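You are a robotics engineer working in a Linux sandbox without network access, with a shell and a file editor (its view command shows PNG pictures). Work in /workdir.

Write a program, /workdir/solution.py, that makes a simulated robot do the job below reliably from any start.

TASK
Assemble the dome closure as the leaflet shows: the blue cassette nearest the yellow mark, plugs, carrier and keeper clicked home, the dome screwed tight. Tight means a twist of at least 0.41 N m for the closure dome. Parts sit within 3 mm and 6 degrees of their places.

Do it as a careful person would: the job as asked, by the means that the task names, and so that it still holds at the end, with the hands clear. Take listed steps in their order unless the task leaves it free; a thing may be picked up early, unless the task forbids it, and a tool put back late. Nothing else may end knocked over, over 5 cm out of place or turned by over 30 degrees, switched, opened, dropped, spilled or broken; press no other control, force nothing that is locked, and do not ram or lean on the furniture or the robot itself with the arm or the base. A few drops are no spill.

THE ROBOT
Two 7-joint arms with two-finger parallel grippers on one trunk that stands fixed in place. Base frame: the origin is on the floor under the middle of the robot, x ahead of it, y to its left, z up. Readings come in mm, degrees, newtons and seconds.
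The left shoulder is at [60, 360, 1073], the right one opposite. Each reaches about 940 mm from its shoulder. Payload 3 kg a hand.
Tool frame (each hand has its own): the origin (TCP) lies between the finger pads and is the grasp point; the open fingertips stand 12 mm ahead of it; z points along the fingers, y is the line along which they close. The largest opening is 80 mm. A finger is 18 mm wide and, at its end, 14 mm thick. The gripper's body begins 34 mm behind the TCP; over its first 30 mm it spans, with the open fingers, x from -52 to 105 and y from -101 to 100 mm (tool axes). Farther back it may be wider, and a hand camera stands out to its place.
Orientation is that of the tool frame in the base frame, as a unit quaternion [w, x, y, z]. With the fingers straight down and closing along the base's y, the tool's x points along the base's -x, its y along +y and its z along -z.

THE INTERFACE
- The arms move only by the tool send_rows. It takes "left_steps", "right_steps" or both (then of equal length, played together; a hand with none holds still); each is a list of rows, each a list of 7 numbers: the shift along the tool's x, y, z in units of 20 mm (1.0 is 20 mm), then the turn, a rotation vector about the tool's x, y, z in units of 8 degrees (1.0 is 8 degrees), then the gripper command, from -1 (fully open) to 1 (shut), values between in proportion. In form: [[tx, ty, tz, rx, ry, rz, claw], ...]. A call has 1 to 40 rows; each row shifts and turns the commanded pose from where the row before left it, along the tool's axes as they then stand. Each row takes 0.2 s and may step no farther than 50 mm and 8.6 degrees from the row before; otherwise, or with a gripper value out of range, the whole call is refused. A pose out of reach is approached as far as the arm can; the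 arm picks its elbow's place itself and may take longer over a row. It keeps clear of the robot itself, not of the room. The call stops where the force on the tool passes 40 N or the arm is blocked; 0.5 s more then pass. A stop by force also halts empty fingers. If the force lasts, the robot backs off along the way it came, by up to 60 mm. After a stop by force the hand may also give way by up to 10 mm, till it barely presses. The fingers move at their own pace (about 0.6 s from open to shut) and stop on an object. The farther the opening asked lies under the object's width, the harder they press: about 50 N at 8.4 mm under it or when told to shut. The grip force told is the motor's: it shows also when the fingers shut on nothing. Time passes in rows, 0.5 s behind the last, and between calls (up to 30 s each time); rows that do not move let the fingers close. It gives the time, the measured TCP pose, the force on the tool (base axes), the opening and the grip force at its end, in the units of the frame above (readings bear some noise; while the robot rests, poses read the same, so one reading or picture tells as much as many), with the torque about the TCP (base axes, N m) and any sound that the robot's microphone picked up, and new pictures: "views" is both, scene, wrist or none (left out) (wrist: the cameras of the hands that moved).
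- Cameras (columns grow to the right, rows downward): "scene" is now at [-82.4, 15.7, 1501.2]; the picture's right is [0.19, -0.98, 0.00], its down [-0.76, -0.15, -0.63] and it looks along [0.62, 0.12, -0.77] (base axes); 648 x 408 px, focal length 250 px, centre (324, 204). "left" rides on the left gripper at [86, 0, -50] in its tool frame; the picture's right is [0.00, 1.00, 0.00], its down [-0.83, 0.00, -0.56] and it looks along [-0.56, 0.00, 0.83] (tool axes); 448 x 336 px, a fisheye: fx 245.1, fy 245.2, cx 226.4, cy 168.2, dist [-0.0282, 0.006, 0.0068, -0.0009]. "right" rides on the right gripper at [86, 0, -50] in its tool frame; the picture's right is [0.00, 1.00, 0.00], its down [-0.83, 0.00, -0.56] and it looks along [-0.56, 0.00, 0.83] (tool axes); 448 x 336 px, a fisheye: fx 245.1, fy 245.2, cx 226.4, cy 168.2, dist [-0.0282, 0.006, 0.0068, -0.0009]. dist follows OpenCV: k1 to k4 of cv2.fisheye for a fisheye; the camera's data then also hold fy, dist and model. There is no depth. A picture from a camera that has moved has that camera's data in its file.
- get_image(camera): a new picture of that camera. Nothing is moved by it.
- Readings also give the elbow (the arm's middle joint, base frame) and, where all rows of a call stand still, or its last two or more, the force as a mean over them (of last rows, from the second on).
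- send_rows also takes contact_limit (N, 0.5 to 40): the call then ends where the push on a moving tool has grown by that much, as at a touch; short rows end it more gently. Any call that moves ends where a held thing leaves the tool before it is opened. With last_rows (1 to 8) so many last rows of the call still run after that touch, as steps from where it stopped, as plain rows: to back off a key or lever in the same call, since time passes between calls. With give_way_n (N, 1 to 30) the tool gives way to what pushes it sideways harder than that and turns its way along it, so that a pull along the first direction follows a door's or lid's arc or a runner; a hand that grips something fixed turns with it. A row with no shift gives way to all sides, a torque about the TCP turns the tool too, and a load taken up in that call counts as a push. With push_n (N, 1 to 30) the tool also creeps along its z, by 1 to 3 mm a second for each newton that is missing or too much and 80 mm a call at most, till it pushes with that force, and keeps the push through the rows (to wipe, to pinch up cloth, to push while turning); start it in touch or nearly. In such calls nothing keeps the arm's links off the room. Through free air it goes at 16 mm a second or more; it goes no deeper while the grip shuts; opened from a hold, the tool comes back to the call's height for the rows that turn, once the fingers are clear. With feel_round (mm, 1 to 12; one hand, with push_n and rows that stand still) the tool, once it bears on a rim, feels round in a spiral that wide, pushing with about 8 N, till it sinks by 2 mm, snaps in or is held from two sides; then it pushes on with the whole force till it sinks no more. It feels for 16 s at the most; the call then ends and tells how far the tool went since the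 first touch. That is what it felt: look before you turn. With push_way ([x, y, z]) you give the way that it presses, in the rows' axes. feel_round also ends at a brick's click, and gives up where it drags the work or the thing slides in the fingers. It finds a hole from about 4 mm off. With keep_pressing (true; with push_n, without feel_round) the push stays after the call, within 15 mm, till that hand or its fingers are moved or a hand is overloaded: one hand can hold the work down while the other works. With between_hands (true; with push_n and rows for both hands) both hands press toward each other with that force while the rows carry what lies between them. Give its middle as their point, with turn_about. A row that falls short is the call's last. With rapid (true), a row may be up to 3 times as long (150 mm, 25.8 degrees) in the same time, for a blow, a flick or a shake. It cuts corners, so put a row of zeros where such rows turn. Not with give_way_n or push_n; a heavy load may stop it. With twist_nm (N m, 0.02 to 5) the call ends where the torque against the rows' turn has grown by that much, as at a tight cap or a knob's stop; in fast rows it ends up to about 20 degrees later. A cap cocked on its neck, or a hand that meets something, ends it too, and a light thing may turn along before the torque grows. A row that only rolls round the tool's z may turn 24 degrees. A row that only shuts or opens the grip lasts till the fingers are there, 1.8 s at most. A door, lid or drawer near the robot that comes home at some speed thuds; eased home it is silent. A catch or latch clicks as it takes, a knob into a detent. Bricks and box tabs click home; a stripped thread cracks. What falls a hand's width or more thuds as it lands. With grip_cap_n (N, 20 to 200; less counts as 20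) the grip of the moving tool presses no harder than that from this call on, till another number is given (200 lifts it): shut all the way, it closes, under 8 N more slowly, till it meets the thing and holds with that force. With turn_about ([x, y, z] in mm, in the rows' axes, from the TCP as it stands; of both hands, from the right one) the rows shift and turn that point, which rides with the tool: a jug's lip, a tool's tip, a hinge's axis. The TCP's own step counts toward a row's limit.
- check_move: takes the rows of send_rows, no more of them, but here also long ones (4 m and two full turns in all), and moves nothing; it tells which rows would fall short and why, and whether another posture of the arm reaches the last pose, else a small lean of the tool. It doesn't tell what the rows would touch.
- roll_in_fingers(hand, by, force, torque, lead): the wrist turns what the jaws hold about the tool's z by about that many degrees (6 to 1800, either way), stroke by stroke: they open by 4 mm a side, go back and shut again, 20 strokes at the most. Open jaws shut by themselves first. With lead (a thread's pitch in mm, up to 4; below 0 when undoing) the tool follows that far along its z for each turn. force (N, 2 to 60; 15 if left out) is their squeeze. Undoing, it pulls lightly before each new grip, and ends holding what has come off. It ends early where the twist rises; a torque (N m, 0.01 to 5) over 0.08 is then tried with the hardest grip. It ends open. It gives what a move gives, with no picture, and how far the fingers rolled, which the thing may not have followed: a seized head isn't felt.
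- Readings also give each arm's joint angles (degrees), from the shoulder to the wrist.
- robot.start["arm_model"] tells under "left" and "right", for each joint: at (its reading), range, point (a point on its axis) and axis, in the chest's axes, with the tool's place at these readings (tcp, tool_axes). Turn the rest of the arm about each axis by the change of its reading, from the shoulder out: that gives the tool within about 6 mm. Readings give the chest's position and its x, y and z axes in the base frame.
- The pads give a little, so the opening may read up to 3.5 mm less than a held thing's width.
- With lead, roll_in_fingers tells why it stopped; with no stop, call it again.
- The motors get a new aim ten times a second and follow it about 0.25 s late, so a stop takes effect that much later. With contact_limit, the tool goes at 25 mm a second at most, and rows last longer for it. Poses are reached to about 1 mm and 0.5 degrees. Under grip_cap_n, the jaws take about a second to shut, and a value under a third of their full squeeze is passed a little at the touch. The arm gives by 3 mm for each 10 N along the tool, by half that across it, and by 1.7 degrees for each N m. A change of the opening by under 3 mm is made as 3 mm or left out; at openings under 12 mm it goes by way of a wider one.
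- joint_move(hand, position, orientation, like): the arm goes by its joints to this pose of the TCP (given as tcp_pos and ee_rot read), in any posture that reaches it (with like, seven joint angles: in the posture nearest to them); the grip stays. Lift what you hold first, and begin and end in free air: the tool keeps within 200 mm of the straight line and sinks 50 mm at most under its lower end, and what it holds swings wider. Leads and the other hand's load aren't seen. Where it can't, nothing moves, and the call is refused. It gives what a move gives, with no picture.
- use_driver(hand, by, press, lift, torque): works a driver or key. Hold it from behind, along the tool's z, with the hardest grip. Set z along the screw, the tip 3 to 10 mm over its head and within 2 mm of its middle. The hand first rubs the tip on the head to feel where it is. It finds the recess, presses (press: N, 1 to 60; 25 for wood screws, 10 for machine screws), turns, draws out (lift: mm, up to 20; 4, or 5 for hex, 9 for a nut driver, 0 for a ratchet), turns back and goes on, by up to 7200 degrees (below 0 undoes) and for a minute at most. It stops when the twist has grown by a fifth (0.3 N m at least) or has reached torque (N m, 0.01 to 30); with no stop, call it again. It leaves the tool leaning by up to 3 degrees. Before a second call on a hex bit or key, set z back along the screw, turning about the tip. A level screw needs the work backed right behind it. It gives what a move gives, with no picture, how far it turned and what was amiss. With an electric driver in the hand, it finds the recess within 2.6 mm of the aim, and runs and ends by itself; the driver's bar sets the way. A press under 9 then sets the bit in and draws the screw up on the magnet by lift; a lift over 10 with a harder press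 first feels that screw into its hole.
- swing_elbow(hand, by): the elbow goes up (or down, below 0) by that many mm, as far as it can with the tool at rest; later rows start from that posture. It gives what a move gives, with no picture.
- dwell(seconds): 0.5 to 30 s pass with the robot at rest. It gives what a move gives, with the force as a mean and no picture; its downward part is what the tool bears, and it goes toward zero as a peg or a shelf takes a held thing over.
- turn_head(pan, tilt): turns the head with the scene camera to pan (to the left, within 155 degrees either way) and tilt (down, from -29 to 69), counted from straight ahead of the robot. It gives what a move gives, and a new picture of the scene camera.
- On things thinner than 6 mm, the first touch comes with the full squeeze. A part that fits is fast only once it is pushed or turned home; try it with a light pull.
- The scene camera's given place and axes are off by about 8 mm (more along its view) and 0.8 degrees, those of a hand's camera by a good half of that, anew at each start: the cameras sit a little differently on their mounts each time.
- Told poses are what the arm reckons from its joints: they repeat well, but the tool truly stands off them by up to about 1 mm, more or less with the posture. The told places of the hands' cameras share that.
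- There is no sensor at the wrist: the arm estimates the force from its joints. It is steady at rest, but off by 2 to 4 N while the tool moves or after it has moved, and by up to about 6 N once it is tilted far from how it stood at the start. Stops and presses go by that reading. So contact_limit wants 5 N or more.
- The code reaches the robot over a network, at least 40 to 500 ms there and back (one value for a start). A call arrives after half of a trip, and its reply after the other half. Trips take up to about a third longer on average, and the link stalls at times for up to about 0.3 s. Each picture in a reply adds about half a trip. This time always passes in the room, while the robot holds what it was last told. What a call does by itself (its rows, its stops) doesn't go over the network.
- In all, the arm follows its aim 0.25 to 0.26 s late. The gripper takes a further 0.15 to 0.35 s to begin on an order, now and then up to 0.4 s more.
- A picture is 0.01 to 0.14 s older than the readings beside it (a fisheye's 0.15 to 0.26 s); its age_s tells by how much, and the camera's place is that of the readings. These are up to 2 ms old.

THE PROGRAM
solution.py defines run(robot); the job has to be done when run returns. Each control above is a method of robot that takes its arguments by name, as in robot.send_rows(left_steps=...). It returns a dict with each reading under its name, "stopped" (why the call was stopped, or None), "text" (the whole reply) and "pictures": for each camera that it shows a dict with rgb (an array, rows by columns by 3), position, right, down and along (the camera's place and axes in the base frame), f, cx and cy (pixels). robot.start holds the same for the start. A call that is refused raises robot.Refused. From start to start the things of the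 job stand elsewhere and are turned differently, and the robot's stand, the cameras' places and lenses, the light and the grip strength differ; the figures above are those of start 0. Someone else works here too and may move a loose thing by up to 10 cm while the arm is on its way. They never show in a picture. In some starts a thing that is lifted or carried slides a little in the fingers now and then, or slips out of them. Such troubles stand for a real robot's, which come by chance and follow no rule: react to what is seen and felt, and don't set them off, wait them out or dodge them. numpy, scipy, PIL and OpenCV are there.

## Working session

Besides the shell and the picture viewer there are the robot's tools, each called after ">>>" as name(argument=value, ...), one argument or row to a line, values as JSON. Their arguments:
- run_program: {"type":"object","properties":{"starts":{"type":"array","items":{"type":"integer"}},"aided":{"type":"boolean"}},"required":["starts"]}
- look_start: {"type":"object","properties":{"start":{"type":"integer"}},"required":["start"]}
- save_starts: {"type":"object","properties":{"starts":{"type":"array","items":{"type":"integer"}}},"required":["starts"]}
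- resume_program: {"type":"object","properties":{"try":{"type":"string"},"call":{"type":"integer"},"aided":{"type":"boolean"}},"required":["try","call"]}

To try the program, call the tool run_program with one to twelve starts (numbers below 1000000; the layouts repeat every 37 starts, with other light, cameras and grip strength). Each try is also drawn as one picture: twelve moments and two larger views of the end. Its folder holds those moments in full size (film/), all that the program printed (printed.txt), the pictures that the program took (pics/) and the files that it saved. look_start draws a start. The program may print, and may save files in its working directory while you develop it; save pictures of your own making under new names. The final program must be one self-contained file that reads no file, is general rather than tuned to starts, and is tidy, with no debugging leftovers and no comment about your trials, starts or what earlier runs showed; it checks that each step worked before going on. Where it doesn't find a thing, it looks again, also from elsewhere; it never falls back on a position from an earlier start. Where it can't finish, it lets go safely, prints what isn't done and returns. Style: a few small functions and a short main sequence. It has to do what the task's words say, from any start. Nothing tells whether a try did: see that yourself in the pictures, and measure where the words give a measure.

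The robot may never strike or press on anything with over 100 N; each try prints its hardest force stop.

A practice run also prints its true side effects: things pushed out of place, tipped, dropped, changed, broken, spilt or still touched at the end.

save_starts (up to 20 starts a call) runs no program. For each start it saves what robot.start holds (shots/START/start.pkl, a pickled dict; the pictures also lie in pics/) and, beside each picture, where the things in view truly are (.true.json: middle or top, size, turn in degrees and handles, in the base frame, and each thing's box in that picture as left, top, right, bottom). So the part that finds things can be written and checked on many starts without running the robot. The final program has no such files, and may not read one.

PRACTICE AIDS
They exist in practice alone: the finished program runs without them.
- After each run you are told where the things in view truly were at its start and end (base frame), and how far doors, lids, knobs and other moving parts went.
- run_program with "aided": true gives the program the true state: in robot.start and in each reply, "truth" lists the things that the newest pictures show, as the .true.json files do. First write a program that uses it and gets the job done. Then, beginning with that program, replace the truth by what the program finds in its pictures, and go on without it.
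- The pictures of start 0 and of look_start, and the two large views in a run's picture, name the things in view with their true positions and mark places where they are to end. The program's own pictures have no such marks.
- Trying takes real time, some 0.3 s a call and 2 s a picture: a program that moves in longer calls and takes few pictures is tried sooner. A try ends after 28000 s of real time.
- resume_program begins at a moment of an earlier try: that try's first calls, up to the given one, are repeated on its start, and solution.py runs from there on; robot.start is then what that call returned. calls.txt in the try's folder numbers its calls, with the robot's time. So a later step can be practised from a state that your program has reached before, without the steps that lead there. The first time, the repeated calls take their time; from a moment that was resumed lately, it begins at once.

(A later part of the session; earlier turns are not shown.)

```bash
cd /workdir/dev; cat p80*.py; cat x_log.py x5.py x_truth.py x_r3.py x_chaos.py; cat k2.py k3.py z12.py
```

```text
# ---------------------------------------------------------------- screwing the dome on

SWEEP = Shape(cyl(125, 208, 300), cyl(75, 300, 480))
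PITCH, SCREWED = 3, 32  # the thread's pitch, and the height of the dome's rim when it is down
TIGHT = 0.7  # N m; well over the 0.41 asked for, since the arms read a twist only roughly


def forearm(way):
    return np.linspace(*way.arm.chain.forward(way.angles[None])[1][0, 3:5], 20)


def screw_ways(bench):
    """A way to hold one of the base's lugs and one for the other hand to turn the knob, well apart; None if none."""
    base, dome, knob, pairs = bench.base, bench.dome, bench.dome.kind.grips[0], []
    tools = [dome.pose @ like @ knob.pose for like in ROUND]
    for hold in pickups(bench.arms, base, base.pose):
        turner = next(arm for arm in bench.arms if arm is not hold.arm)
        free = HAND.gap(hold.tool, SWEEP, base.pose) > 25 and np.hypot(*(forearm(hold) - dome.middle)[:, :2].T).min() > 190
        way = free and best_way(turner, dome, knob, tools, knob.opening, 150)
        gap = np.linalg.norm(forearm(hold)[:, None] - forearm(way), axis=2).min() if way else 0
        if gap > 195 and hold.cost + way.cost < 1.5:
            pairs.append((hold.cost + way.cost - min(gap, 260) / 100, hold, way))
    return min(pairs, key=itemgetter(0))[1:] if pairs else None


def twist(holder, turner):
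    """The twist between the hands about the turning one's axis, as they read it at rest."""
    torques = []
    for arm in (turner, holder):
        arm.order(arm.robot.dwell, seconds=0.5)
        lever = (arm.pose - turner.pose)[:3, 3] / 1000
        torques.append(arm.read("torque")[2] + np.cross(lever, arm.read("mean force"))[2])
    note('twist', np.round(torques, 2))
    return (torques[0] - torques[1]) / 2


def spin_down(turner):
    """Turns the knob stroke by stroke till the twist rises."""
    for _ in range(4):
        turner.order(turner.robot.roll_in_fingers, hand=turner.side, by=900, force=20, torque=0.45, lead=PITCH)
        say(turner, 'rolled')
        if "twist at the wrist rose" in turner.reply["text"]:
            return
        if turner.width < 30:
            raise Trouble("the dome's knob isn't held")
    raise Trouble("the dome doesn't come to a stop")


def tighten(holder, turner):
    """Turns the knob on by half degrees till the twist is reached; fingers that slip round it take a new grip."""
    for _ in range(5):
        slack = twist(holder, turner)
        turner.grip(0, grip_cap_n=200)
        for _ in range(12):
            turner.send([[0, 0, 0, 0, 0, 0.5]])
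            if twist(holder, turner) - slack > TIGHT:
                return
        turner.grip(turner.width + 11)
    raise Trouble("the twist doesn't rise")


def gauge(view, base, dome, sunk=0.0):
    """Measures the dome's height on the base, after the knob was felt to sink by so much."""
    expected = lifted(dome.pose, -sunk)
    fit = measure([view], dome, expected, [2, 2, 5, 1, 1, 1])
    note('dome', 'down', fit, expected)
    height = (fit.pose if fit.quality > 0.25 else expected)[2, 3] - TABLE
    base.mounted[dome] = shift(z=np.clip(height, SCREWED, dome.seat[2, 3]))
    base.put(base.pose)
    return height


def unscrew(turner, sunk):
    """From just over the knob, turns the dome back till it stands loose on the base again."""
    turner.move(turner.pose @ shift(z=50), pace=5, contact_limit=10)
    angle = 90 + max(sunk, 0) / PITCH * 360
    turner.order(turner.robot.roll_in_fingers, hand=turner.side, by=-angle, force=40, lead=-PITCH)
    turner.grip(62)


def reach_for_knob(bench, way):
    """Brings the open fingers round the dome's knob; returns the grip's pose."""
    turner, dome = way.arm, bench.dome
    knob = inv(dome.pose) @ way.tool
    turner.travel(lifted(way.tool, 150), way.angles)
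    turner.move(lifted(way.tool, 50))
    turner.grip(way.grip.opening)
    view = turner.look()
    gauge(view, bench.base, dome)
    track(view, bench.base)
    turner.move(dome.pose @ knob, pace=5, contact_limit=10)
    return dome.pose @ knob


def screw(bench, dome):
    """Holds the base with one hand and screws the dome down with the other; returns whether it is tight."""
    ways = screw_ways(bench)
    if not ways:
        if not slide_base(bench, lambda: screw_ways(bench)):
            raise Trouble("the base can't be moved to where both hands reach it")
        return False
    holder, turner = (way.arm for way in ways)
    hold_lug(bench, ways[0])
    grip = reach_for_knob(bench, ways[1])
    spin_down(turner)
    sunk = (grip - turner.pose)[2, 3]
    tighten(holder, turner)
    let_go(turner)
    if gauge(turner.look(), bench.base, dome, sunk) > SCREWED + 3.5:
        unscrew(turner, sunk)
        raise Trouble("the dome has stuck before it was down")
    turner.move(lifted(turner.pose, 100))
    clear_hands(bench)
    return True


# ---------------------------------------------------------------- the job

def run(robot):
    bench = Bench(robot)
    try:
        for arm in bench.arms:
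            arm.calibrate()
        bench.take_stock()
        for part in bench.parts:
            persist(bench, advance, part)
        persist(bench, screw, bench.dome)
        print("The closure is assembled and its dome is tight.")
    except Trouble as trouble:
        missing = [f"the {part.name} isn't set in" for part in bench.parts if part not in bench.base.mounted]
        print(f"Stopped: {trouble}. Not done: " + ", ".join(missing + ["the dome isn't screwed tight."]))
        with suppress(Trouble):
            clear_hands(bench)

import pickle
LOG=[]; NOTES=[]; BENCH=[]
class Spy:
    def __init__(s,r): s.r=r; s.start=r.start; s.Refused=r.Refused; s.n=0
    def __getattr__(s,name):
        f=getattr(s.r,name)
        def g(**k):
            r=f(**k); s.n+=1; LOG.append((name,k,r)); return r
        return g
def save_log():
    pickle.dump(LOG,open('log.pkl','wb'))
    pickle.dump((dict(BENCH[0].arms[0].robot.start),NOTES),open('notes.pkl','wb'))
def say(arm,tag=''):
    r=arm.reply
    extra=[l for l in r['text'].split('\n') if not l.startswith(('t:','left_','right_','chest','head pan','truth','left joints allow','right joints allow','stops so far')) and l.strip()]
    print(f"[{arm.robot.n}] {tag} {arm.read('tcp_pos')} F{np.array(r.get(arm.side+'_mean force',arm.read('contact_force'))).round(0)} w{arm.width}",' | '.join(e.split('): ')[-1][:30] if e.startswith('stopped in') else e[:200] for e in extra))
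def true_of(name):
    key={'base':'closure base','stand':'slotted stand','carrier':'carrier','keeper':'keeper'}.get(name,'plug' if 'plug' in name else name.split()[0])
    return [t for t in (LOG[-1][2].get('truth') or []) if key in t['name']]
def tell(*a): pass
_init=Bench.__init__
def _new(self,r): _init(self,r); BENCH.append(self)
Bench.__init__=_new
def snapshot():
    b=BENCH[0]
    return dict(n=len(LOG),spots=b.spots,things={t.name:(t.pose,{p.name:o for p,o in t.mounted.items()},t.in_hand,[i for i,g in enumerate(t.kind.grips) if g is t.grip]) for t in b.things},
        arms=[(a.mount,a.opening,a.load and a.load.name,{k:v for k,v in a.reply.items() if k not in('pictures','truth','arm_model')}) for a in b.arms])
def note(*a):
    a=list(a); rec=None
    for i,f in enumerate(a):
        if isinstance(f,Fit):
            old=a[i+1]; fr=a[i+2] if len(a)>i+2 else None
            d=show(f.pose) if old is None else np.r_[(f.pose-old)[:3,3],turn_between(old,f.pose)].round(1) if fr is None else show(inv(fr)@f.pose@inv(old)@fr)
            th=[t for t in BENCH[0].things if t.name==a[0]][0]; mid=apply(f.pose,th.shape.mid)
            tr=sorted(true_of(a[0]),key=lambda t:np.linalg.norm(mid-t['centre']))
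            err=f"E{(mid-tr[0]['centre']).round(0)}" if tr and a[0]!='leaflet' else ''
            rec=(a[0],a[1],tuple(f),old,tr[:1]); a=a[:i]+[f'q{f.quality:.2f} n{f.count}',d,err]; break
    NOTES.append((rec or str(a[0]),snapshot()))
    print(f' {len(LOG)}',*a,flush=True)

_run=run
def run(robot):
    import sys,builtins
    np.set_printoptions(precision=2,suppress=True,linewidth=200)
    out=sys.stdout; f=open('out.txt','w'); sys.stdout=f
    try: _run(Spy(robot))
    finally:
        sys.stdout=out; f.close(); save_log()
        print(''.join(l[:110].rstrip()+'\n' for l in open('out.txt') if l.rstrip().endswith('again') and not l.startswith((' ','[')) or l.startswith(('Stopped','The clo'))))

# dev only: truth -> poses
def truth_pose(t):
    n=t['name']; c=np.array(t['centre'],float); Y=turn(z=t['yaw']); lying=t['tilt']>45
    if n=='closure base': return 'base',shift(c[0],c[1],TABLE)@Y
    if n=='slotted stand': return 'stand',shift(c[0],c[1],TABLE)@Y
    if n=='leaflet': return 'leaflet',shift(c[0],c[1],TABLE)@Y@shift(y=-97)@turn(x=-29.5)
    if n=='sealing ring': return 'ring',shift(*c)@Y@shift(z=-4)
    if n=='port plug': return 'plug',(shift(c[0],c[1],TABLE+7.9)@Y@turn(y=-90) if lying else shift(*c)@Y)@shift(z=-10.7)
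    if n=='cassette carrier': return 'carrier',shift(*c)@Y@(turn(x=90) if lying else np.eye(4))@shift(z=-34)
    if n=='cassette keeper': return 'keeper',shift(*c)@Y@shift(z=-7)
    if n=='closure dome': return 'dome',shift(*c)@Y@(turn(x=-90) if lying else np.eye(4))@shift(z=-72)
    if 'splice' in n: return n.split()[0],shift(*c)@Y@shift(z=-40)
    return None,None
def things_from(truth):
    out={}; things=[]
    for t in truth:
        n,p=truth_pose(t)
        if n is None: continue
        kind='cassette' if n in('green','blue','orange') else n
        if n=='plug': n='plug1' if 'plug0' in out else 'plug0'
        out[n]=Thing(things,n,kind,COL[n]); out[n].pose=p
    return out
def show(T): return np.r_[T[:3,3],turn_between(np.eye(4),T)].round(1)

COL=dict(leaflet=WHITE,base=BLACK,dome=BLACK,green=GREEN,blue=BLUE,orange=ORANGE,carrier=GREY,ring=ORANGE,keeper=WHITE,plug0=RED,plug1=RED,stand=BLACK)

MODEL,CHEST={'left': {'at': [10.87, -1.78, 6.24, 131.7, 0.25, 50.06, 16.94], 'range': [[-164.0, 164.0], [-99.0, 99.0], [-164.0, 164.0], [6.0, 174.0], [-164.0, 164.0], [-33.0, 179.0], [-209.0, 119.0]], 'point': [[60.0, 360.0, 0.0], [60.0, 360.0, 0.0], [50.4, 361.8, 315.8], [129.2, 337.6, 318.4], [461.4, 236.0, 135.1], [461.4, 236.0, 135.1], [545.6, 210.4, 28.1]], 'axis': [[0.0, 0.0, -1.0], [0.1885, 0.9821, 0.0], [0.0304, -0.0058, -0.9995], [0.294, 0.9558, 0.0034], [-0.7335, 0.2234, 0.642], [0.2914, 0.9566, 0.0001], [0.0, -0.0001, 1.0]], 'slides': [False, False, False, False, False, False, False], 'tcp': [545.6, 210.4, -71.9], 'tool_axes': [[-1.0, -0.0001, 0.0], [-0.0001, 1.0, 0.0001], [0.0, 0.0001, -1.0]]}, 'right': {'at': [16.29, -5.15, 5.21, 122.9, 0.55, 62.19, 21.16], 'range': [[-164.0, 164.0], [-99.0, 99.0], [-164.0, 164.0], [6.0, 174.0], [-164.0, 164.0], [-33.0, 179.0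], [-209.0, 119.0]], 'point': [[60.0, -360.0, 0.0], [60.0, -360.0, 0.0], [32.8, -368.0, 314.7], [109.2, -337.8, 322.1], [461.5, -200.1, 216.2], [461.5, -200.1, 216.2], [543.5, -168.2, 109.2]], 'axis': [[0.0, 0.0, 1.0], [-0.2806, 0.9598, 0.0], [-0.0862, -0.0252, 0.996], [-0.3663, 0.9305, -0.0082], [0.8247, 0.3206, -0.4659], [-0.3621, 0.9321, 0.0003], [0.0005, 0.0005, -1.0]], 'slides': [False, False, False, False, False, False, False], 'tcp': [543.6, -168.1, 9.2], 'tool_axes': [[-1.0, -0.0013, -0.0005], [-0.0013, 1.0, 0.0005], [0.0005, 0.0005, -1.0]]}},[-0.0, 0.1, 1073.1]
def run(robot):
    robot.start.update({'arm_model':MODEL,'chest position':CHEST})
    b=Bench(robot); T={t.name:t for t in b.things}; o=T['orange cassette']
    print([(t['name'],t['centre'],t['tilt']) for t in robot.start.get('truth') or []])
    b.base.mounted={p:p.seat for p in b.parts[:5]}; b.base.put(shift(688,65,740)@turn(z=-48))
    b.stand.mounted={T['blue cassette']:SLOTS[1]}; b.stand.put(shift(512,178,740)@turn(z=-82))
    b.keeper.pose=shift(538,30,740)@turn(z=18); b.dome.pose=shift(866,-26,787)@turn(z=-134)@turn(x=-90)@shift(z=-72)
    b.leaflet.pose=shift(850,330,740)@turn(z=-50)@shift(y=-97)@turn(x=-29.5)
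    hull=cv2.convexHull(np.float32([(688,65),(512,178),(671,-173),(410,132),(902,-143),(580,-102),(538,30),(866,-26)]))
    b.spots=np.array([s for s in product(range(250,950,20),range(-700,700,20)) if cv2.pointPolygonTest(hull,s,False)>=0],float)
    o.pose=shift(572,137,750)@turn(z=-82)@turn(x=90)@shift(z=-40); o.astray=True
    try:
        for a in b.arms: a.calibrate()
        for _ in range(STEPS):
            try:
                if advance(b,o): print("The closure part done"); break
            except Trouble as e:
                print(e,'; trying again'); clear_hands(b)
    except Trouble as e: print('Stopped',e)
STEPS=5

# dev only: let parts fall now and then, to practise picking them up again
import random
CHAOS=dict(left={}, rng=None, fuse=None)
_order=Arm.order
def order(self,control,**k):
    if CHAOS['rng'] is None: CHAOS['rng']=random.Random(int(sum(self.robot.start['left_tcp_pos'])*10))
    rng=CHAOS['rng']; part=self.load
    if part is None or self.opening!=0: CHAOS['fuse']=None
    elif CHAOS['fuse'] is None:
        p=0.9 if 'cassette' in part.name else 0.5
        CHAOS['fuse']=rng.choice([0,1,2,3,3,3,4,4]) if CHAOS['left'].setdefault(part.name,1) and rng.random()<p else 99
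    elif CHAOS['fuse']<50: CHAOS['fuse']-=1
    if 'views' not in k and part is not None and CHAOS['fuse'] is not None and CHAOS['fuse']<=0 and (self.pose[2,3]-CHAOS.get('z',0))>20:
        CHAOS['left'][part.name]=0; CHAOS['fuse']=99
        if 'position' in k:
            a=self.pose; t=rng.uniform(.1,.9); g=shift(*(np.array(k['position'])-a[:3,3])*t)@a
            self.glide(g)
        w=self.width; claw=1-(w+8)/40
        _order(self,self.robot.send_rows,**{self.side+'_steps':[[0]*6+[claw]]*3})
        note('CHAOS',part.name,show(part.pose))
        raise Trouble('dropped on purpose')
    if 'grip_cap_n' in k: CHAOS['z']=self.pose[2,3]
    return _order(self,control,**k)
Arm.order=order
_persist=persist
def persist(bench,step,part):
    try: _persist(bench,step,part)
    except Trouble as e:
        tr=[(t['name'],t['centre'],t['tilt']) for _,_,r in LOG[-200:] for t in (r.get('truth') or []) if part.name.split()[-1 if 'plug' in part.name else 0] in t['name']]
        raise Trouble(f'{part.name} FAILED {tr[-1:]}')
exec(open('/workdir/dev/lab.py').read())
K=pickle.load(open('/workdir/dev/kcases.pkl','rb')); FLIP=shift(z=13.7)@turn(x=180)
def kcase(x):
    b=bench_from(x['start'],x['snap']); return b,b.keeper,[view_at(b,x['replies'],k+1)[0] for k in range(3)]
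def note(*a): pass
if __name__=='__main__' and len(sys.argv)==1:
  ims=[]
  for x in K:
    b,t,vs=kcase(x); p=t.shape.grounded(t.shape.levelled(x['pose'])); out=[]
    for q in (p,p@FLIP):
        f=measure(vs,t,measure(vs,t,q,[3,3,.2,.3,.3,7]).pose,[2,2,.2,.3,.3,6],search=8); out.append(f)
    print(x['tag'],x['tilt'],round(p[2,2]),*(f'q{f.quality:.2f} n{f.count} m{f.quality+.2*np.log(f.count+1):.2f}' for f in out))
    x['good']=out[0].pose; x['bad']=out[1].pose
    ims+=[crop(v,apply(p,t.shape.mid),r=38,sc=2) for v in vs]
  pickle.dump(K,open('/workdir/dev/kcases.pkl','wb')); tile(ims,1400)
import sys; sys.argv.append('x')
exec(open('/workdir/dev/k2.py').read())
def mot(v,pose,X,Y):
    # face z=0 of pose
    n=-pose[:3,2]; face=apply(pose,[list(product(np.linspace(-X,X,15),np.linspace(-Y,Y,7),[0]))]); c=n@unit(v.eye-pose[:3,3])
    if c<0.15: return '      --    '
    g=sample(v.rgb,v.project(face)).mean(-1)
    return f'c{c:.2f} s{np.log(g).std():.3f}'
for x in K:
    b,t,vs=kcase(x)
    print(x['tag'].ljust(10),'open:',*(mot(v,x['good'],22,9) for v in vs),'| closed:',*(mot(v,x['good']@FLIP,22,9) for v in vs))
import pickle,glob,sys,numpy as np
for d in sorted(sum((glob.glob(f'/workdir/runs/{p}_*') for p in sys.argv[1:]),[])):
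    L=pickle.load(open(d+'/log.pkl','rb')); last={}
    for i,(n,k,r) in enumerate(L,1):
        tr=r.get('truth') or []; b=[t for t in tr if t['name']=='closure base']
        if not(r.get('pictures') and b): continue
        b=b[0]; a=np.radians(b['yaw']); R=np.array([[np.cos(a),np.sin(a),0],[-np.sin(a),np.cos(a),0],[0,0,1]])
        for t in tr:
            o=R@np.subtract(t['centre'],b['centre']); nm=t['name'].replace(' splice cassette','').replace('cassette ','').replace('closure ','')
            if nm=='port plug':
                if np.hypot(*o[:2])>40: continue
                nm='plug'+'-+'[int(o[1]>0)]
            last[nm]=(i,o.round().astype(int).tolist(),t['tilt'])
    heard=[(i,r['heard']) for i,(n,k,r) in enumerate(L,1) if r.get('heard') and r['heard']!='thud']
    print(d[14:],'|',' '.join(f'{n}@{v[0]}{v[1]}t{v[2]}' for n,v in last.items() if n in('plug+','plug-','carrier','green','orange','blue','keeper','dome','sealing ring')).replace(', ',','))
    print('     ',[(i,h[:30]) for i,h in heard])
```

```bash
cd /workdir/dev; export OMP_NUM_THREADS=1 OPENBLAS_NUM_THREADS=1; cat o.sh; python z12.py 052; ls ../runs | tail -15; ./o.sh 052_start1016 395 460
```

```text
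#!/bin/bash
# o.sh RUN from to : log lines between call numbers
grep -v -E "^(right|left|chest|head|stops so)" /workdir/runs/$1*/out.txt | awk -v a=${2:-0} -v b=${3:-9999} '{ if (match($0,/^ ?\[?[0-9]+/)) {s=substr($0,RSTART,RLENGTH); gsub(/[^0-9]/,"",s); n=s+0}; if(n>=a&&n<=b) print }' | sed -E 's/ +/ /g; s/\[ /[/g; s/the force on the tool changed/touch/' | cut -c1-${4:-150}
052_start1012 | blue@1234[0,-9,68]t180 orange@1234[0,0,68]t180 green@1234[0,9,68]t0 sealing ring@1234[0,0,2]t0 carrier@1234[0,0,52]t0 keeper@1234[0,0,105]t0 dome@1234[0,0,78]t0 plug+@1113[-1,29,29]t0 plug-@1234[1,-29,29]t0
      [(314, 'snap'), (359, 'snap'), (538, 'snap'), (1047, 'snap')]
052_start1013 | blue@1040[0,-9,68]t0 orange@1040[0,0,68]t0 green@1040[0,9,68]t0 sealing ring@1040[-1,0,2]t0 carrier@1040[0,0,52]t0 keeper@1040[0,0,105]t0 dome@1040[0,0,78]t0 plug+@1040[0,29,29]t0 plug-@1040[0,-29,29]t0
      [(250, 'snap'), (295, 'snap'), (409, 'snap'), (849, 'snap')]
052_start1014 | blue@1862[0,-8,68]t0 orange@1862[0,1,68]t180 green@1862[-1,10,68]t0 sealing ring@1862[0,0,2]t0 carrier@1862[0,0,52]t0 keeper@1862[0,10,105]t0 dome@1862[0,0,78]t0 plug+@1862[0,29,29]t0 plug-@1862[0,-29,29]t0
      [(280, 'snap'), (316, 'snap'), (453, 'snap')]
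052_start1015 | blue@1089[0,-9,68]t0 orange@1089[1,0,68]t0 green@1089[0,9,68]t0 sealing ring@1089[1,0,2]t0 carrier@1089[0,0,52]t0 keeper@1089[0,0,105]t0 dome@1089[0,0,78]t0 plug+@1089[0,29,29]t0 plug-@965[0,-29,29]t0
      [(331, 'snap'), (534, 'snap'), (570, 'snap'), (913, 'snap')]
052_start1016 | blue@1131[0,-9,68]t0 orange@1131[0,0,68]t0 green@1131[0,9,68]t0 sealing ring@1131[0,1,2]t0 carrier@1131[0,0,52]t0 keeper@1131[0,0,105]t0 dome@1131[0,0,78]t0 plug+@1096[0,29,29]t0 plug-@1046[0,-29,30]t0
      [(256, 'snap'), (418, 'snap'), (419, 'pop'), (462, 'snap'), (889, 'snap')]
052_start1017 | blue@964[0,-9,68]t0 orange@964[0,0,68]t0 green@964[0,10,68]t0 sealing ring@964[0,1,2]t0 carrier@964[0,0,52]t0 keeper@964[0,0,105]t0 dome@964[0,0,78]t0 plug+@905[0,29,29]t0 plug-@892[0,-29,29]t0
      [(294, 'snap'), (436, 'snap'), (472, 'snap'), (797, 'snap')]
052_start1018 | blue@1355[1,-9,68]t180 orange@1355[0,0,68]t0 green@1355[0,9,68]t0 sealing ring@1355[-1,0,2]t0 carrier@1355[0,0,52]t0 keeper@1355[0,0,105]t0 dome@1355[0,0,78]t0 plug+@1275[0,28,29]t0 plug-@1355[1,-28,29]t0
      [(268, 'snap'), (689, 'snap'), (830, 'snap'), (1205, 'snap')]
052_start1019 | blue@1320[0,-9,68]t0 orange@1320[0,0,68]t0 green@1320[0,9,68]t0 sealing ring@1320[0,0,2]t0 carrier@1320[0,0,52]t0 keeper@1320[0,0,105]t0 dome@1320[0,0,78]t0 plug+@1279[0,29,29]t0 plug-@1320[0,-29,29]t0
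      [(305, 'snap'), (432, 'snap'), (543, 'snap'), (1145, 'snap')]
048_start1009
048_start1010
048_start1011
049_start1005
050_start1005
051_start1005
052_start1012
052_start1013
052_start1014
052_start1015
052_start1016
052_start1017
052_start1018
052_start1019
053_start1016
 398 second plug tracked q0.75 n143 [0.1 0.1 -0. 0. 0. 0. ] E[-0. 0. -0.]
 401 second plug tracked q0.66 n149 [-0.2 -0.2 -0. -0.4 0. -0. ] E[-1. -0. -0.]
 404 second plug held q0.80 n99 [-0. 0.1 -0.1 -0. 0.1 0. ] E[-0. -0. -0.]
 404 second plug loose q0.77 n99 [-0.1 0.1 -0.4 -0.1 1.1 0. ] E[-0. -0. 0.]
 412 second plug held q0.77 n99 [-0. 0.1 0. -0. -0.3 -0. ] E[-0. -1. 0.]
 412 second plug loose q0.81 n101 [-0.6 0. 0.7 0. -0.8 -0. ] E[-1. -2. 0.]
 412 base tracked q0.64 n568 [0.8 0.3 0.4 0. 0. 0. ] E[0. 1. 0.]
 414 second plug held q0.73 n99 [-0. 0.1 -0. -0. -0.3 -0. ] E[0. -1. 0.]
 414 second plug loose q0.81 n100 [-0.6 0.1 0.7 -0. -0.8 -0. ] E[-0. -2. 0.]
 414 base tracked q0.76 n576 [0.3 -0.5 0.1 0. 0. -0.1] E[1. 0. 1.]
[416] in (0, 0) [626.5 64.7 807.7] F[2. 1. 2.] w14.8 touch 
 416 off [-0.2 0.6 1.1 0.1 -0. 0.1]
[417] push12 [626.7 64.5 807.4] F[-1. 2. 11.] w14.8 
[418] push22 [626.5 64.7 806.8] F[-5. 3. 21.] w14.8 heard: snap
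 426 carrier found q0.66 n315 [-1. -0.2 -0. 0. 3. 0. ] E[-0. 0. -0.]
 426 PLAN carrier right [0] 0.9 direct
 443 carrier tracked q0.66 n304 [0.3 -0.8 -0.4 0. -0.1 -0. ] E[0. -1. -0.]
 446 carrier tracked q0.51 n298 [0.1 0.1 0.2 -0. -0. -0. ] E[0. -1. -0.]
 449 carrier held q0.58 n298 [0.1 0.1 0.1 -0.2 -0.1 0.2] E[0. -1. -0.]
 449 carrier loose q0.58 n298 [0.2 0.1 0. -0.2 -0.4 0.2] E[0. -1. -0.]
 456 carrier held q0.65 n298 [0.2 0.1 0.1 -0.3 -0.2 0.2] E[-0. -0. 0.]
 456 carrier loose q0.66 n298 [0.3 0.1 0.1 -0.3 -0.4 0.2] E[-0. -0. 0.]
 456 base tracked q0.49 n682 [-0.8 -0. -0.6 -0. -0. -0. ] E[-0. 0. -0.]
 458 carrier held q0.63 n288 [0.2 0.1 0.1 -0.2 -0.2 0.1] E[0. 0. -0.]
 458 carrier loose q0.63 n288 [0.3 0.1 0.1 -0.2 -0.5 0.2] E[0. 0. -0.]
 458 base tracked q0.43 n613 [0. -0.1 -0.3 -0. -0. -0. ] E[-0. 0. -0.]
[460] in (0, 0) [650.2 59.4 846.4] F[-0. 2. 1.] w58.1 touch 
 460 off [-0.3 -0.1 6.3 0.3 -0.1 -0. ]
```

```bash
cd /workdir/dev; export OMP_NUM_THREADS=1 OPENBLAS_NUM_THREADS=1; cat > z17.py <<'E'
import pickle,glob,sys,numpy as np
for d in sorted(glob.glob('/workdir/runs/0[2-5]*')):
    try: L=pickle.load(open(d+'/log.pkl','rb'))
    except Exception: continue
    for i,(n,k,r) in enumerate(L,1):
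        if 'pop' in str(r.get('heard')):
            print(d[14:])
            for j in range(i-4,min(i+4,len(L))):
                n,k,r=L[j]; s='left' if 'left_steps' in k else 'right'
                print('  ',j+1,n,{a:b for a,b in k.items() if 'steps' not in a and a!='push_way'},len(k.get(s+'_steps',[])),r[s+'_tcp_pos'],r[s+'_contact_force'],r[s+'_width'],r.get('heard'))
E
python z17.py
```

```text
036_start55
   245 send_rows {'contact_limit': 6} 6 [595.1, 119.9, 807.8] [0.0, -0.5, 1.5] 14.9 None
   246 send_rows {'push_n': 12} 7 [595.5, 119.7, 807.5] [-1.1, 1.0, 12.9] 14.9 None
   247 send_rows {'push_n': 22} 7 [596.4, 120.1, 806.7] [-4.0, 3.2, 21.5] 14.9 snap
   248 send_rows {} 1 [596.4, 120.0, 807.6] [-0.6, -0.3, 0.8] 25.7 pop
   249 send_rows {} 4 [627.8, 109.4, 833.3] [-0.4, 0.0, 1.7] 25.7 None
   250 send_rows {} 1 [628.0, 109.3, 833.6] [-0.7, 0.4, 1.4] 25.7 None
   251 joint_move {'hand': 'left', 'position': [666.6071417754936, 158.79804639329566, 868.8666666666667], 'orientation': [-0.12612395805398238, 0.9398155431653675, 0.21985343778909078, -0.2291374214786854], 'like': [10.974368055171713, 55.5555978027644, 13.948216804045595, 63.63576815176253, -8.23191342266685, 92.20980672302198, -129.64211889591178]} 0 [300.3, -659.5, 1130.0] [-0.7, -0.7, -1.3] 79.9 None
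   252 joint_move {'hand': 'left', 'position': [705.4142835509871, 208.19609278659135, 904.4333333333333], 'orientation': [-0.09989952939518768, 0.7998365923502704, 0.5850544490684014, -0.08940246746816771], 'like': [9.548736110343423, 44.111195605528806, 7.1964336080911915, 77.57153630352504, -4.2638268453337, 74.01961344604396, -90.48423779182353]} 0 [300.4, -659.5, 1130.0] [-0.9, -0.6, -1.6] 79.9 None
037_start68
   170 send_rows {'contact_limit': 6} 6 [591.8, 122.9, 807.3] [-0.7, -2.0, 1.0] 14.6 None
   171 send_rows {'push_n': 12} 7 [591.9, 123.0, 807.0] [-2.3, -3.6, 12.1] 14.6 None
   172 send_rows {'push_n': 22} 7 [591.6, 122.8, 806.3] [-6.3, -5.6, 23.0] 14.6 snap
   173 send_rows {} 1 [592.1, 122.7, 807.1] [0.8, -2.7, 1.1] 25.5 pop
   174 send_rows {} 4 [604.1, 90.1, 830.8] [0.2, -1.6, 0.9] 25.5 None
   175 send_rows {} 1 [604.2, 90.0, 830.9] [0.9, -1.8, 0.5] 25.5 None
   176 joint_move {'hand': 'right', 'position': [553.4166666666667, -34.91666666666667, 880.6666666666666], 'orientation': [-0.18029136407844226, 0.7130386849238969, -0.6257744422809919, -0.25976374887317855], 'like': [12.940131264670637, 33.19288026024339, 6.801134954614027, 99.75622580962055, 43.138307862099786, 52.83219967409333, -107.44944556693999]} 0 [553.3, -34.6, 881.1] [0.8, -2.6, 1.7] 25.5 None
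   177 joint_move {'hand': 'right', 'position': [502.73333333333335, -159.93333333333334, 930.5333333333333], 'orientation': [0.1428529178165312, -0.6292266203553923, 0.7373002808854561, 0.20013795220712585], 'like': [2.480262529341275, 20.185760520486774, 3.402269909228054, 107.9124516192411, 33.37661572419957, 56.46439934818666, -95.19889113387995]} 0 [502.5, -160.3, 930.2] [1.0, -0.4, 2.6] 25.5 None
038_start79
   176 send_rows {'push_n': 12} 7 [715.6, 26.0, 807.7] [-1.2, -2.7, 12.1] 14.7 None
   177 send_rows {'push_n': 22} 7 [716.0, 26.1, 807.5] [-5.8, -4.1, 22.3] 14.7 None
   178 send_rows {'push_n': 30} 7 [716.0, 26.3, 806.8] [-9.2, -5.6, 31.2] 14.7 snap
   179 send_rows {} 1 [717.0, 26.3, 808.1] [-0.9, -2.5, -0.5] 25.8 pop
   180 send_rows {} 4 [714.3, -9.8, 825.0] [-0.6, -0.7, 0.0] 25.8 None
   181 send_rows {} 1 [714.3, -10.0, 839.3] [0.7, -2.2, -0.3] 25.8 None
   182 joint_move {'hand': 'right', 'position': [610.5444171977507, 44.72129856193315, 882.5], 'orientation': [-0.07931587601171038, 0.708614017449944, -0.6733836046452469, -0.195268243913134], 'like': [28.432298827386262, 36.860689797369055, 6.591746915568672, 96.24136126000253, 28.165195622034698, 46.5923241341539, -78.8132484891811]} 0 [610.6, 44.7, 882.6] [0.6, -2.2, 0.0] 25.8 None
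   183 joint_move {'hand': 'right', 'position': [506.7888343955015, 99.2425971238663, 940.0], 'orientation': [4.3297802811774664e-17, -0.7071067811865475, 0.7071067811865475, 4.3297802811774664e-17], 'like': [41.66459765477252, 24.12137959473811, 4.483493831137346, 105.48272252000507, -2.36960875593061, 50.4846482683078, -42.726496978362206]} 0 [507.3, 98.7, 939.6] [0.3, -0.5, -0.8] 25.8 None
038_start79
   221 send_rows {'contact_limit': 6} 6 [667.9, 13.8, 808.3] [1.1, 0.8, 3.7] 14.7 None
   222 send_rows {'push_n': 12} 7 [667.9, 14.1, 808.1] [-2.1, 0.2, 12.3] 14.7 None
   223 send_rows {'push_n': 22} 7 [668.0, 14.3, 807.4] [-7.9, 1.8, 22.9] 14.7 snap
   224 send_rows {} 1 [668.0, 14.3, 808.1] [0.8, 0.4, 1.6] 25.5 pop
   225 send_rows {} 4 [678.2, 48.3, 833.3] [1.4, -0.8, 0.8] 25.5 None
   226 send_rows {} 1 [678.1, 48.7, 847.6] [0.2, 0.4, 0.7] 25.5 None
   227 joint_move {'hand': 'left', 'position': [602.5600000000001, 170.64000000000001, 892.64], 'orientation': [0.18067450274148406, 0.6686425312045379, 0.677865881238576, -0.24651924179697324], 'like': [-0.06272386113321762, 30.278849518361742, 5.575000061586966, 101.06790975088278, 39.455878169426136, 58.23796187108564, -108.56591274225094]} 0 [300.5, -659.2, 1130.3] [0.0, -0.2, -1.2] 79.8 None
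   228 joint_move {'hand': 'left', 'position': [526.9200000000001, 292.98, 951.98], 'orientation': [0.13092462312268907, 0.5545668151643902, 0.8008365212990973, -0.18432378232926774], 'like': [-11.425447722266437, 14.857699036723488, 2.950000123173933, 110.93581950176556, 28.911756338852268, 61.375923742171274, -93.63182548450187]} 0 [300.8, -658.8, 1130.3] [0.3, -0.8, 0.1] 79.8 None
041_start133
   212 send_rows {'push_n': 12} 7 [553.2, 91.3, 807.6] [0.6, -1.2, 13.2] 14.5 None
   213 send_rows {'push_n': 22} 7 [553.4, 91.4, 807.5] [-2.1, -3.5, 21.8] 14.5 None
   214 send_rows {'push_n': 30} 7 [553.3, 91.0, 806.6] [-5.3, -5.5, 29.6] 14.4 snap
   215 send_rows {} 1 [553.3, 91.5, 808.1] [0.2, -0.9, 0.2] 25.5 pop
   216 send_rows {} 4 [579.3, 67.8, 830.1] [1.4, 0.6, 0.2] 25.5 None
   217 send_rows {} 2 [578.8, 67.9, 859.6] [1.4, -0.7, 1.0] 25.5 None
   218 joint_move {'hand': 'right', 'position': [511.1108024420645, 58.64703365612128, 896.7333333333333], 'orientation': [0.013469443022300942, 0.829085216283704, -0.5030025214480182, -0.24377190498785684], 'like': [25.43078004474629, 35.617887946267686, 14.24810550422308, 100.14231804240119, 20.47507759378024, 58.790776702306545, -92.34981180445465]} 0 [511.0, 59.0, 896.8] [0.6, -1.7, -0.3] 25.5 None
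   219 joint_move {'hand': 'right', 'position': [442.92160488412895, 49.49406731224256, 903.3666666666667], 'orientation': [0.05170616140198946, 0.7382386194972684, -0.6649132521207741, -0.10109688773654063], 'like': [34.46156008949258, 20.035775892535376, 11.296211008446164, 117.28463608480233, 9.750155187560484, 49.98155340461309, -57.39962360890931]} 0 [443.3, 49.3, 903.9] [0.3, -1.1, 0.6] 25.5 None
043_start136
   332 send_rows {'push_n': 12} 7 [660.4, -9.6, 806.8] [-3.5, -0.4, 12.9] 14.6 None
   333 send_rows {'push_n': 22} 7 [660.8, -9.9, 806.4] [-6.8, -1.7, 21.5] 14.6 None
   334 send_rows {'push_n': 30} 7 [660.5, -9.9, 805.9] [-9.0, -3.4, 30.4] 14.9 snap
   335 send_rows {} 1 [661.3, -10.0, 807.0] [-0.8, -0.4, 0.6] 25.7 pop
   336 send_rows {} 4 [666.6, -44.4, 827.3] [-1.2, 1.4, 0.0] 25.7 None
   337 send_rows {} 1 [666.7, -44.3, 827.3] [-1.3, 1.4, 0.2] 25.7 None
   338 joint_move {'hand': 'right', 'position': [601.8518974448734, -13.648589541185672, 864.8666666666667], 'orientation': [-0.0864551472542986, 0.7060336830485147, -0.6584963363767007, -0.24581399653528696], 'like': [18.935145384271316, 34.284288762402326, 10.217675467336267, 104.18480349930375, 34.18359166230786, 47.49917915611944, -91.25737133830707]} 0 [601.6, -13.1, 864.9] [-0.8, 0.3, -0.5] 25.7 None
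   339 joint_move {'hand': 'right', 'position': [537.103794889747, 17.102820917628655, 902.4333333333333], 'orientation': [-0.00034034422298842077, -0.6699144893026983, 0.7308411473314261, 0.13071219742395654], 'like': [28.77029076854263, 24.56857752480466, 8.235350934672534, 111.9696069986075, 15.967183324615723, 46.49835831223887, -60.01474267661411]} 0 [536.8, 17.0, 902.2] [0.2, -0.3, 0.5] 25.7 None
043_start139
   267 send_rows {'contact_limit': 6} 6 [617.9, 107.4, 809.3] [-0.7, -1.2, 0.7] 14.4 None
   268 send_rows {'push_n': 12} 7 [618.3, 107.4, 807.4] [-2.2, -2.8, 11.8] 14.4 None
   269 send_rows {'push_n': 22} 7 [618.2, 107.4, 806.7] [-6.2, -4.4, 21.3] 14.4 snap
   270 send_rows {} 1 [618.3, 107.5, 807.6] [-2.3, -1.9, 0.3] 25.5 pop
   271 send_rows {} 4 [626.2, 73.3, 830.0] [-0.8, -0.1, 1.1] 25.5 None
   272 send_rows {} 1 [626.2, 73.2, 830.1] [-0.9, -0.1, 1.4] 25.5 None
   273 joint_move {'hand': 'right', 'position': [573.5783334903847, 33.39685081217655, 885.0], 'orientation': [-0.05845296416048174, 0.7049792923437753, -0.6824474691360698, -0.18399157648407802], 'like': [27.477919422789988, 30.45399679829709, 7.833509050672331, 106.43364505952013, 26.593541419334965, 44.164610658776496, -77.06909441241547]} 0 [573.7, 33.0, 885.6] [-1.2, 0.8, 0.0] 25.5 None
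   274 joint_move {'hand': 'right', 'position': [520.9566669807692, -6.506298375646885, 940.0], 'orientation': [4.85788814390261e-17, -0.6087614290087207, 0.7933533402912352, 3.727588677399492e-17], 'like': [35.55583884557997, 14.907993596594174, 1.9670181013446622, 119.56729011904027, -0.7129171613300755, 45.529221317553, -37.03818882483097]} 0 [520.6, -7.0, 939.6] [-1.3, -0.5, -1.6] 25.5 None
046_start130
   352 send_rows {'views': 'wrist'} 1 [519.9, -60.0, 1060.1] [-0.5, 0.7, -0.1] 80.0 None
   353 send_rows {} 1 [519.9, -60.0, 1060.1] [-1.6, -0.4, 0.9] 80.0 None
   354 joint_move {'hand': 'right', 'position': [546.6, -180.0, 1060.0666666666666], 'orientation': [-0.0006344176239268986, -0.1742285812528575, 0.984704993267662, 0.00027426743997889893], 'like': [15.719622031589074, 0.5656207059841891, 4.232960232357113, 119.52492221362175, -0.0006440842729991261, 59.97551462563912, -0.11323357460977192]} 0 [547.0, -179.4, 1060.2] [-0.9, 2.0, 0.2] 80.0 None
   355 joint_move {'hand': 'right', 'position': [573.3, -300.0, 1060.0333333333333], 'orientation': [-0.00030525971374890395, 0.043324314322807096, 0.9990610133909894, 4.612087496898454e-05], 'like': [4.439244063178151, 0.23124141196837814, 2.3659204647142262, 119.94984442724346, -0.0012881685459982522, 59.85102925127823, 11.773532850780457]} 0 [573.1, -300.2, 1060.0] [1.0, 1.1, 0.1] 80.0 pop, thud, thud, thud, thud
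   356 joint_move {'hand': 'right', 'position': [600.0, -420.0, 1060.0], 'orientation': [5.914589856893348e-17, 0.2588190451025207, 0.9659258262890682, -1.584809575715882e-17], 'like': [-6.841133905232773, -0.10313788204743296, 0.4988806970713395, 120.37476664086522, -0.0019322528189973784, 59.72654387691734, 23.66029927617069]} 0 [600.3, -420.2, 1060.2] [-0.6, 1.3, -0.2] 80.0 None
   357 send_rows {'contact_limit': 12} 1 [599.4, -420.0, 1060.2] [-1.1, 0.0, 0.3] 80.0 None
   358 send_rows {'views': 'wrist'} 1 [599.4, -419.9, 1060.2] [-1.4, 0.5, 0.1] 80.0 None
   359 send_rows {} 1 [599.4, -419.9, 1060.2] [-1.4, -0.1, 0.2] 80.0 None
052_start1016
   416 send_rows {'contact_limit': 6} 6 [626.5, 64.7, 807.7] [2.1, 1.2, 1.7] 14.8 None
   417 send_rows {'push_n': 12} 7 [626.7, 64.5, 807.4] [-1.5, 1.0, 12.5] 14.8 None
   418 send_rows {'push_n': 22} 7 [626.5, 64.7, 806.8] [-5.8, 2.4, 22.1] 14.8 snap
   419 send_rows {} 1 [626.8, 64.8, 807.5] [2.0, 0.2, 0.2] 25.7 pop
   420 send_rows {} 4 [641.0, 97.5, 833.6] [0.6, 0.3, 0.5] 25.7 None
   421 send_rows {} 1 [640.8, 97.5, 848.5] [-0.5, 1.3, 1.4] 25.7 None
   422 joint_move {'hand': 'left', 'position': [611.5331473486965, -27.558914142445303, 886.8], 'orientation': [0.031424953374133105, 0.8095127924758466, 0.5493258251113753, -0.2047990453813133], 'like': [22.996364770700495, 40.73548255853687, 7.72319566645366, 88.8242950714235, 20.503124649007216, 60.00097312523615, -94.26513997417143]} 0 [300.1, -660.1, 1130.4] [-0.7, -0.8, -0.7] 79.9 None
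   423 joint_move {'hand': 'left', 'position': [582.066294697393, -152.6178282848906, 940.0], 'orientation': [3.727588677399492e-17, 0.7933533402912352, 0.6087614290087207, -4.8578881439026095e-17], 'like': [41.19272954140099, 40.47096511707374, 4.446391332907322, 78.44859014284704, -3.2937507019855676, 61.201946250472304, -58.83027994834287]} 0 [300.0, -660.1, 1130.4] [-0.4, -1.0, -0.2] 79.9 None
053_start1016
   11 send_rows {'push_n': 30} 7 [626.5, 64.2, 806.8] [-9.1, 3.5, 29.4] 14.8 None
   12 send_rows {} 1 [626.5, 64.2, 806.8] [-9.1, 3.5, 29.4] 14.8 None
   13 send_rows {'push_n': 30} 7 [626.5, 64.2, 806.8] [-9.0, 3.5, 29.4] 14.8 None
   14 send_rows {} 1 [627.0, 65.1, 807.8] [0.6, 1.7, 1.1] 25.7 pop
   15 send_rows {} 1 [627.0, 65.1, 807.8] [0.6, 1.7, 1.2] 14.8 None
   16 send_rows {'push_n': 30} 7 [627.1, 64.8, 806.7] [-11.8, 6.2, 31.3] 14.8 snap
   17 send_rows {} 1 [627.7, 65.0, 807.9] [0.6, 1.1, 0.2] 25.7 pop
   18 send_rows {} 1 [627.8, 65.1, 808.3] [0.3, 1.2, 1.0] 14.8 None
053_start1016
   14 send_rows {} 1 [627.0, 65.1, 807.8] [0.6, 1.7, 1.1] 25.7 pop
   15 send_rows {} 1 [627.0, 65.1, 807.8] [0.6, 1.7, 1.2] 14.8 None
   16 send_rows {'push_n': 30} 7 [627.1, 64.8, 806.7] [-11.8, 6.2, 31.3] 14.8 snap
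   17 send_rows {} 1 [627.7, 65.0, 807.9] [0.6, 1.1, 0.2] 25.7 pop
   18 send_rows {} 1 [627.8, 65.1, 808.3] [0.3, 1.2, 1.0] 14.8 None
   19 send_rows {'push_n': 30} 7 [627.8, 65.2, 806.9] [-11.2, 5.3, 30.6] 14.8 snap
   20 send_rows {} 1 [627.6, 65.3, 806.9] [0.2, 0.7, 1.1] 25.7 None
   21 send_rows {} 1 [627.4, 65.2, 807.2] [-0.9, 0.8, 1.8] 14.6 None
053_start1016
   47 send_rows {} 1 [628.0, 65.5, 805.6] [-0.1, 1.1, 1.2] 25.6 None
   48 send_rows {} 1 [628.3, 64.7, 807.3] [0.4, 0.7, 4.4] 15.5 None
   49 send_rows {'push_n': 30, 'keep_pressing': True} 7 [627.5, 64.7, 806.5] [-10.2, 3.4, 29.6] 15.3 None
   50 send_rows {'push_n': 5} 7 [628.1, 64.8, 808.1] [-0.5, 1.3, 4.9] 14.6 pop
   51 send_rows {} 1 [628.3, 65.0, 806.7] [0.7, 0.6, 2.3] 25.6 None
   52 send_rows {} 1 [628.7, 65.1, 807.0] [2.1, 0.3, 2.5] 14.9 None
   53 send_rows {'push_n': 30, 'keep_pressing': True} 7 [628.7, 65.1, 806.0] [-6.1, 3.9, 29.8] 14.9 None
   54 send_rows {'push_n': 5} 7 [628.7, 65.1, 806.3] [3.3, -0.2, 4.1] 14.9 None
```

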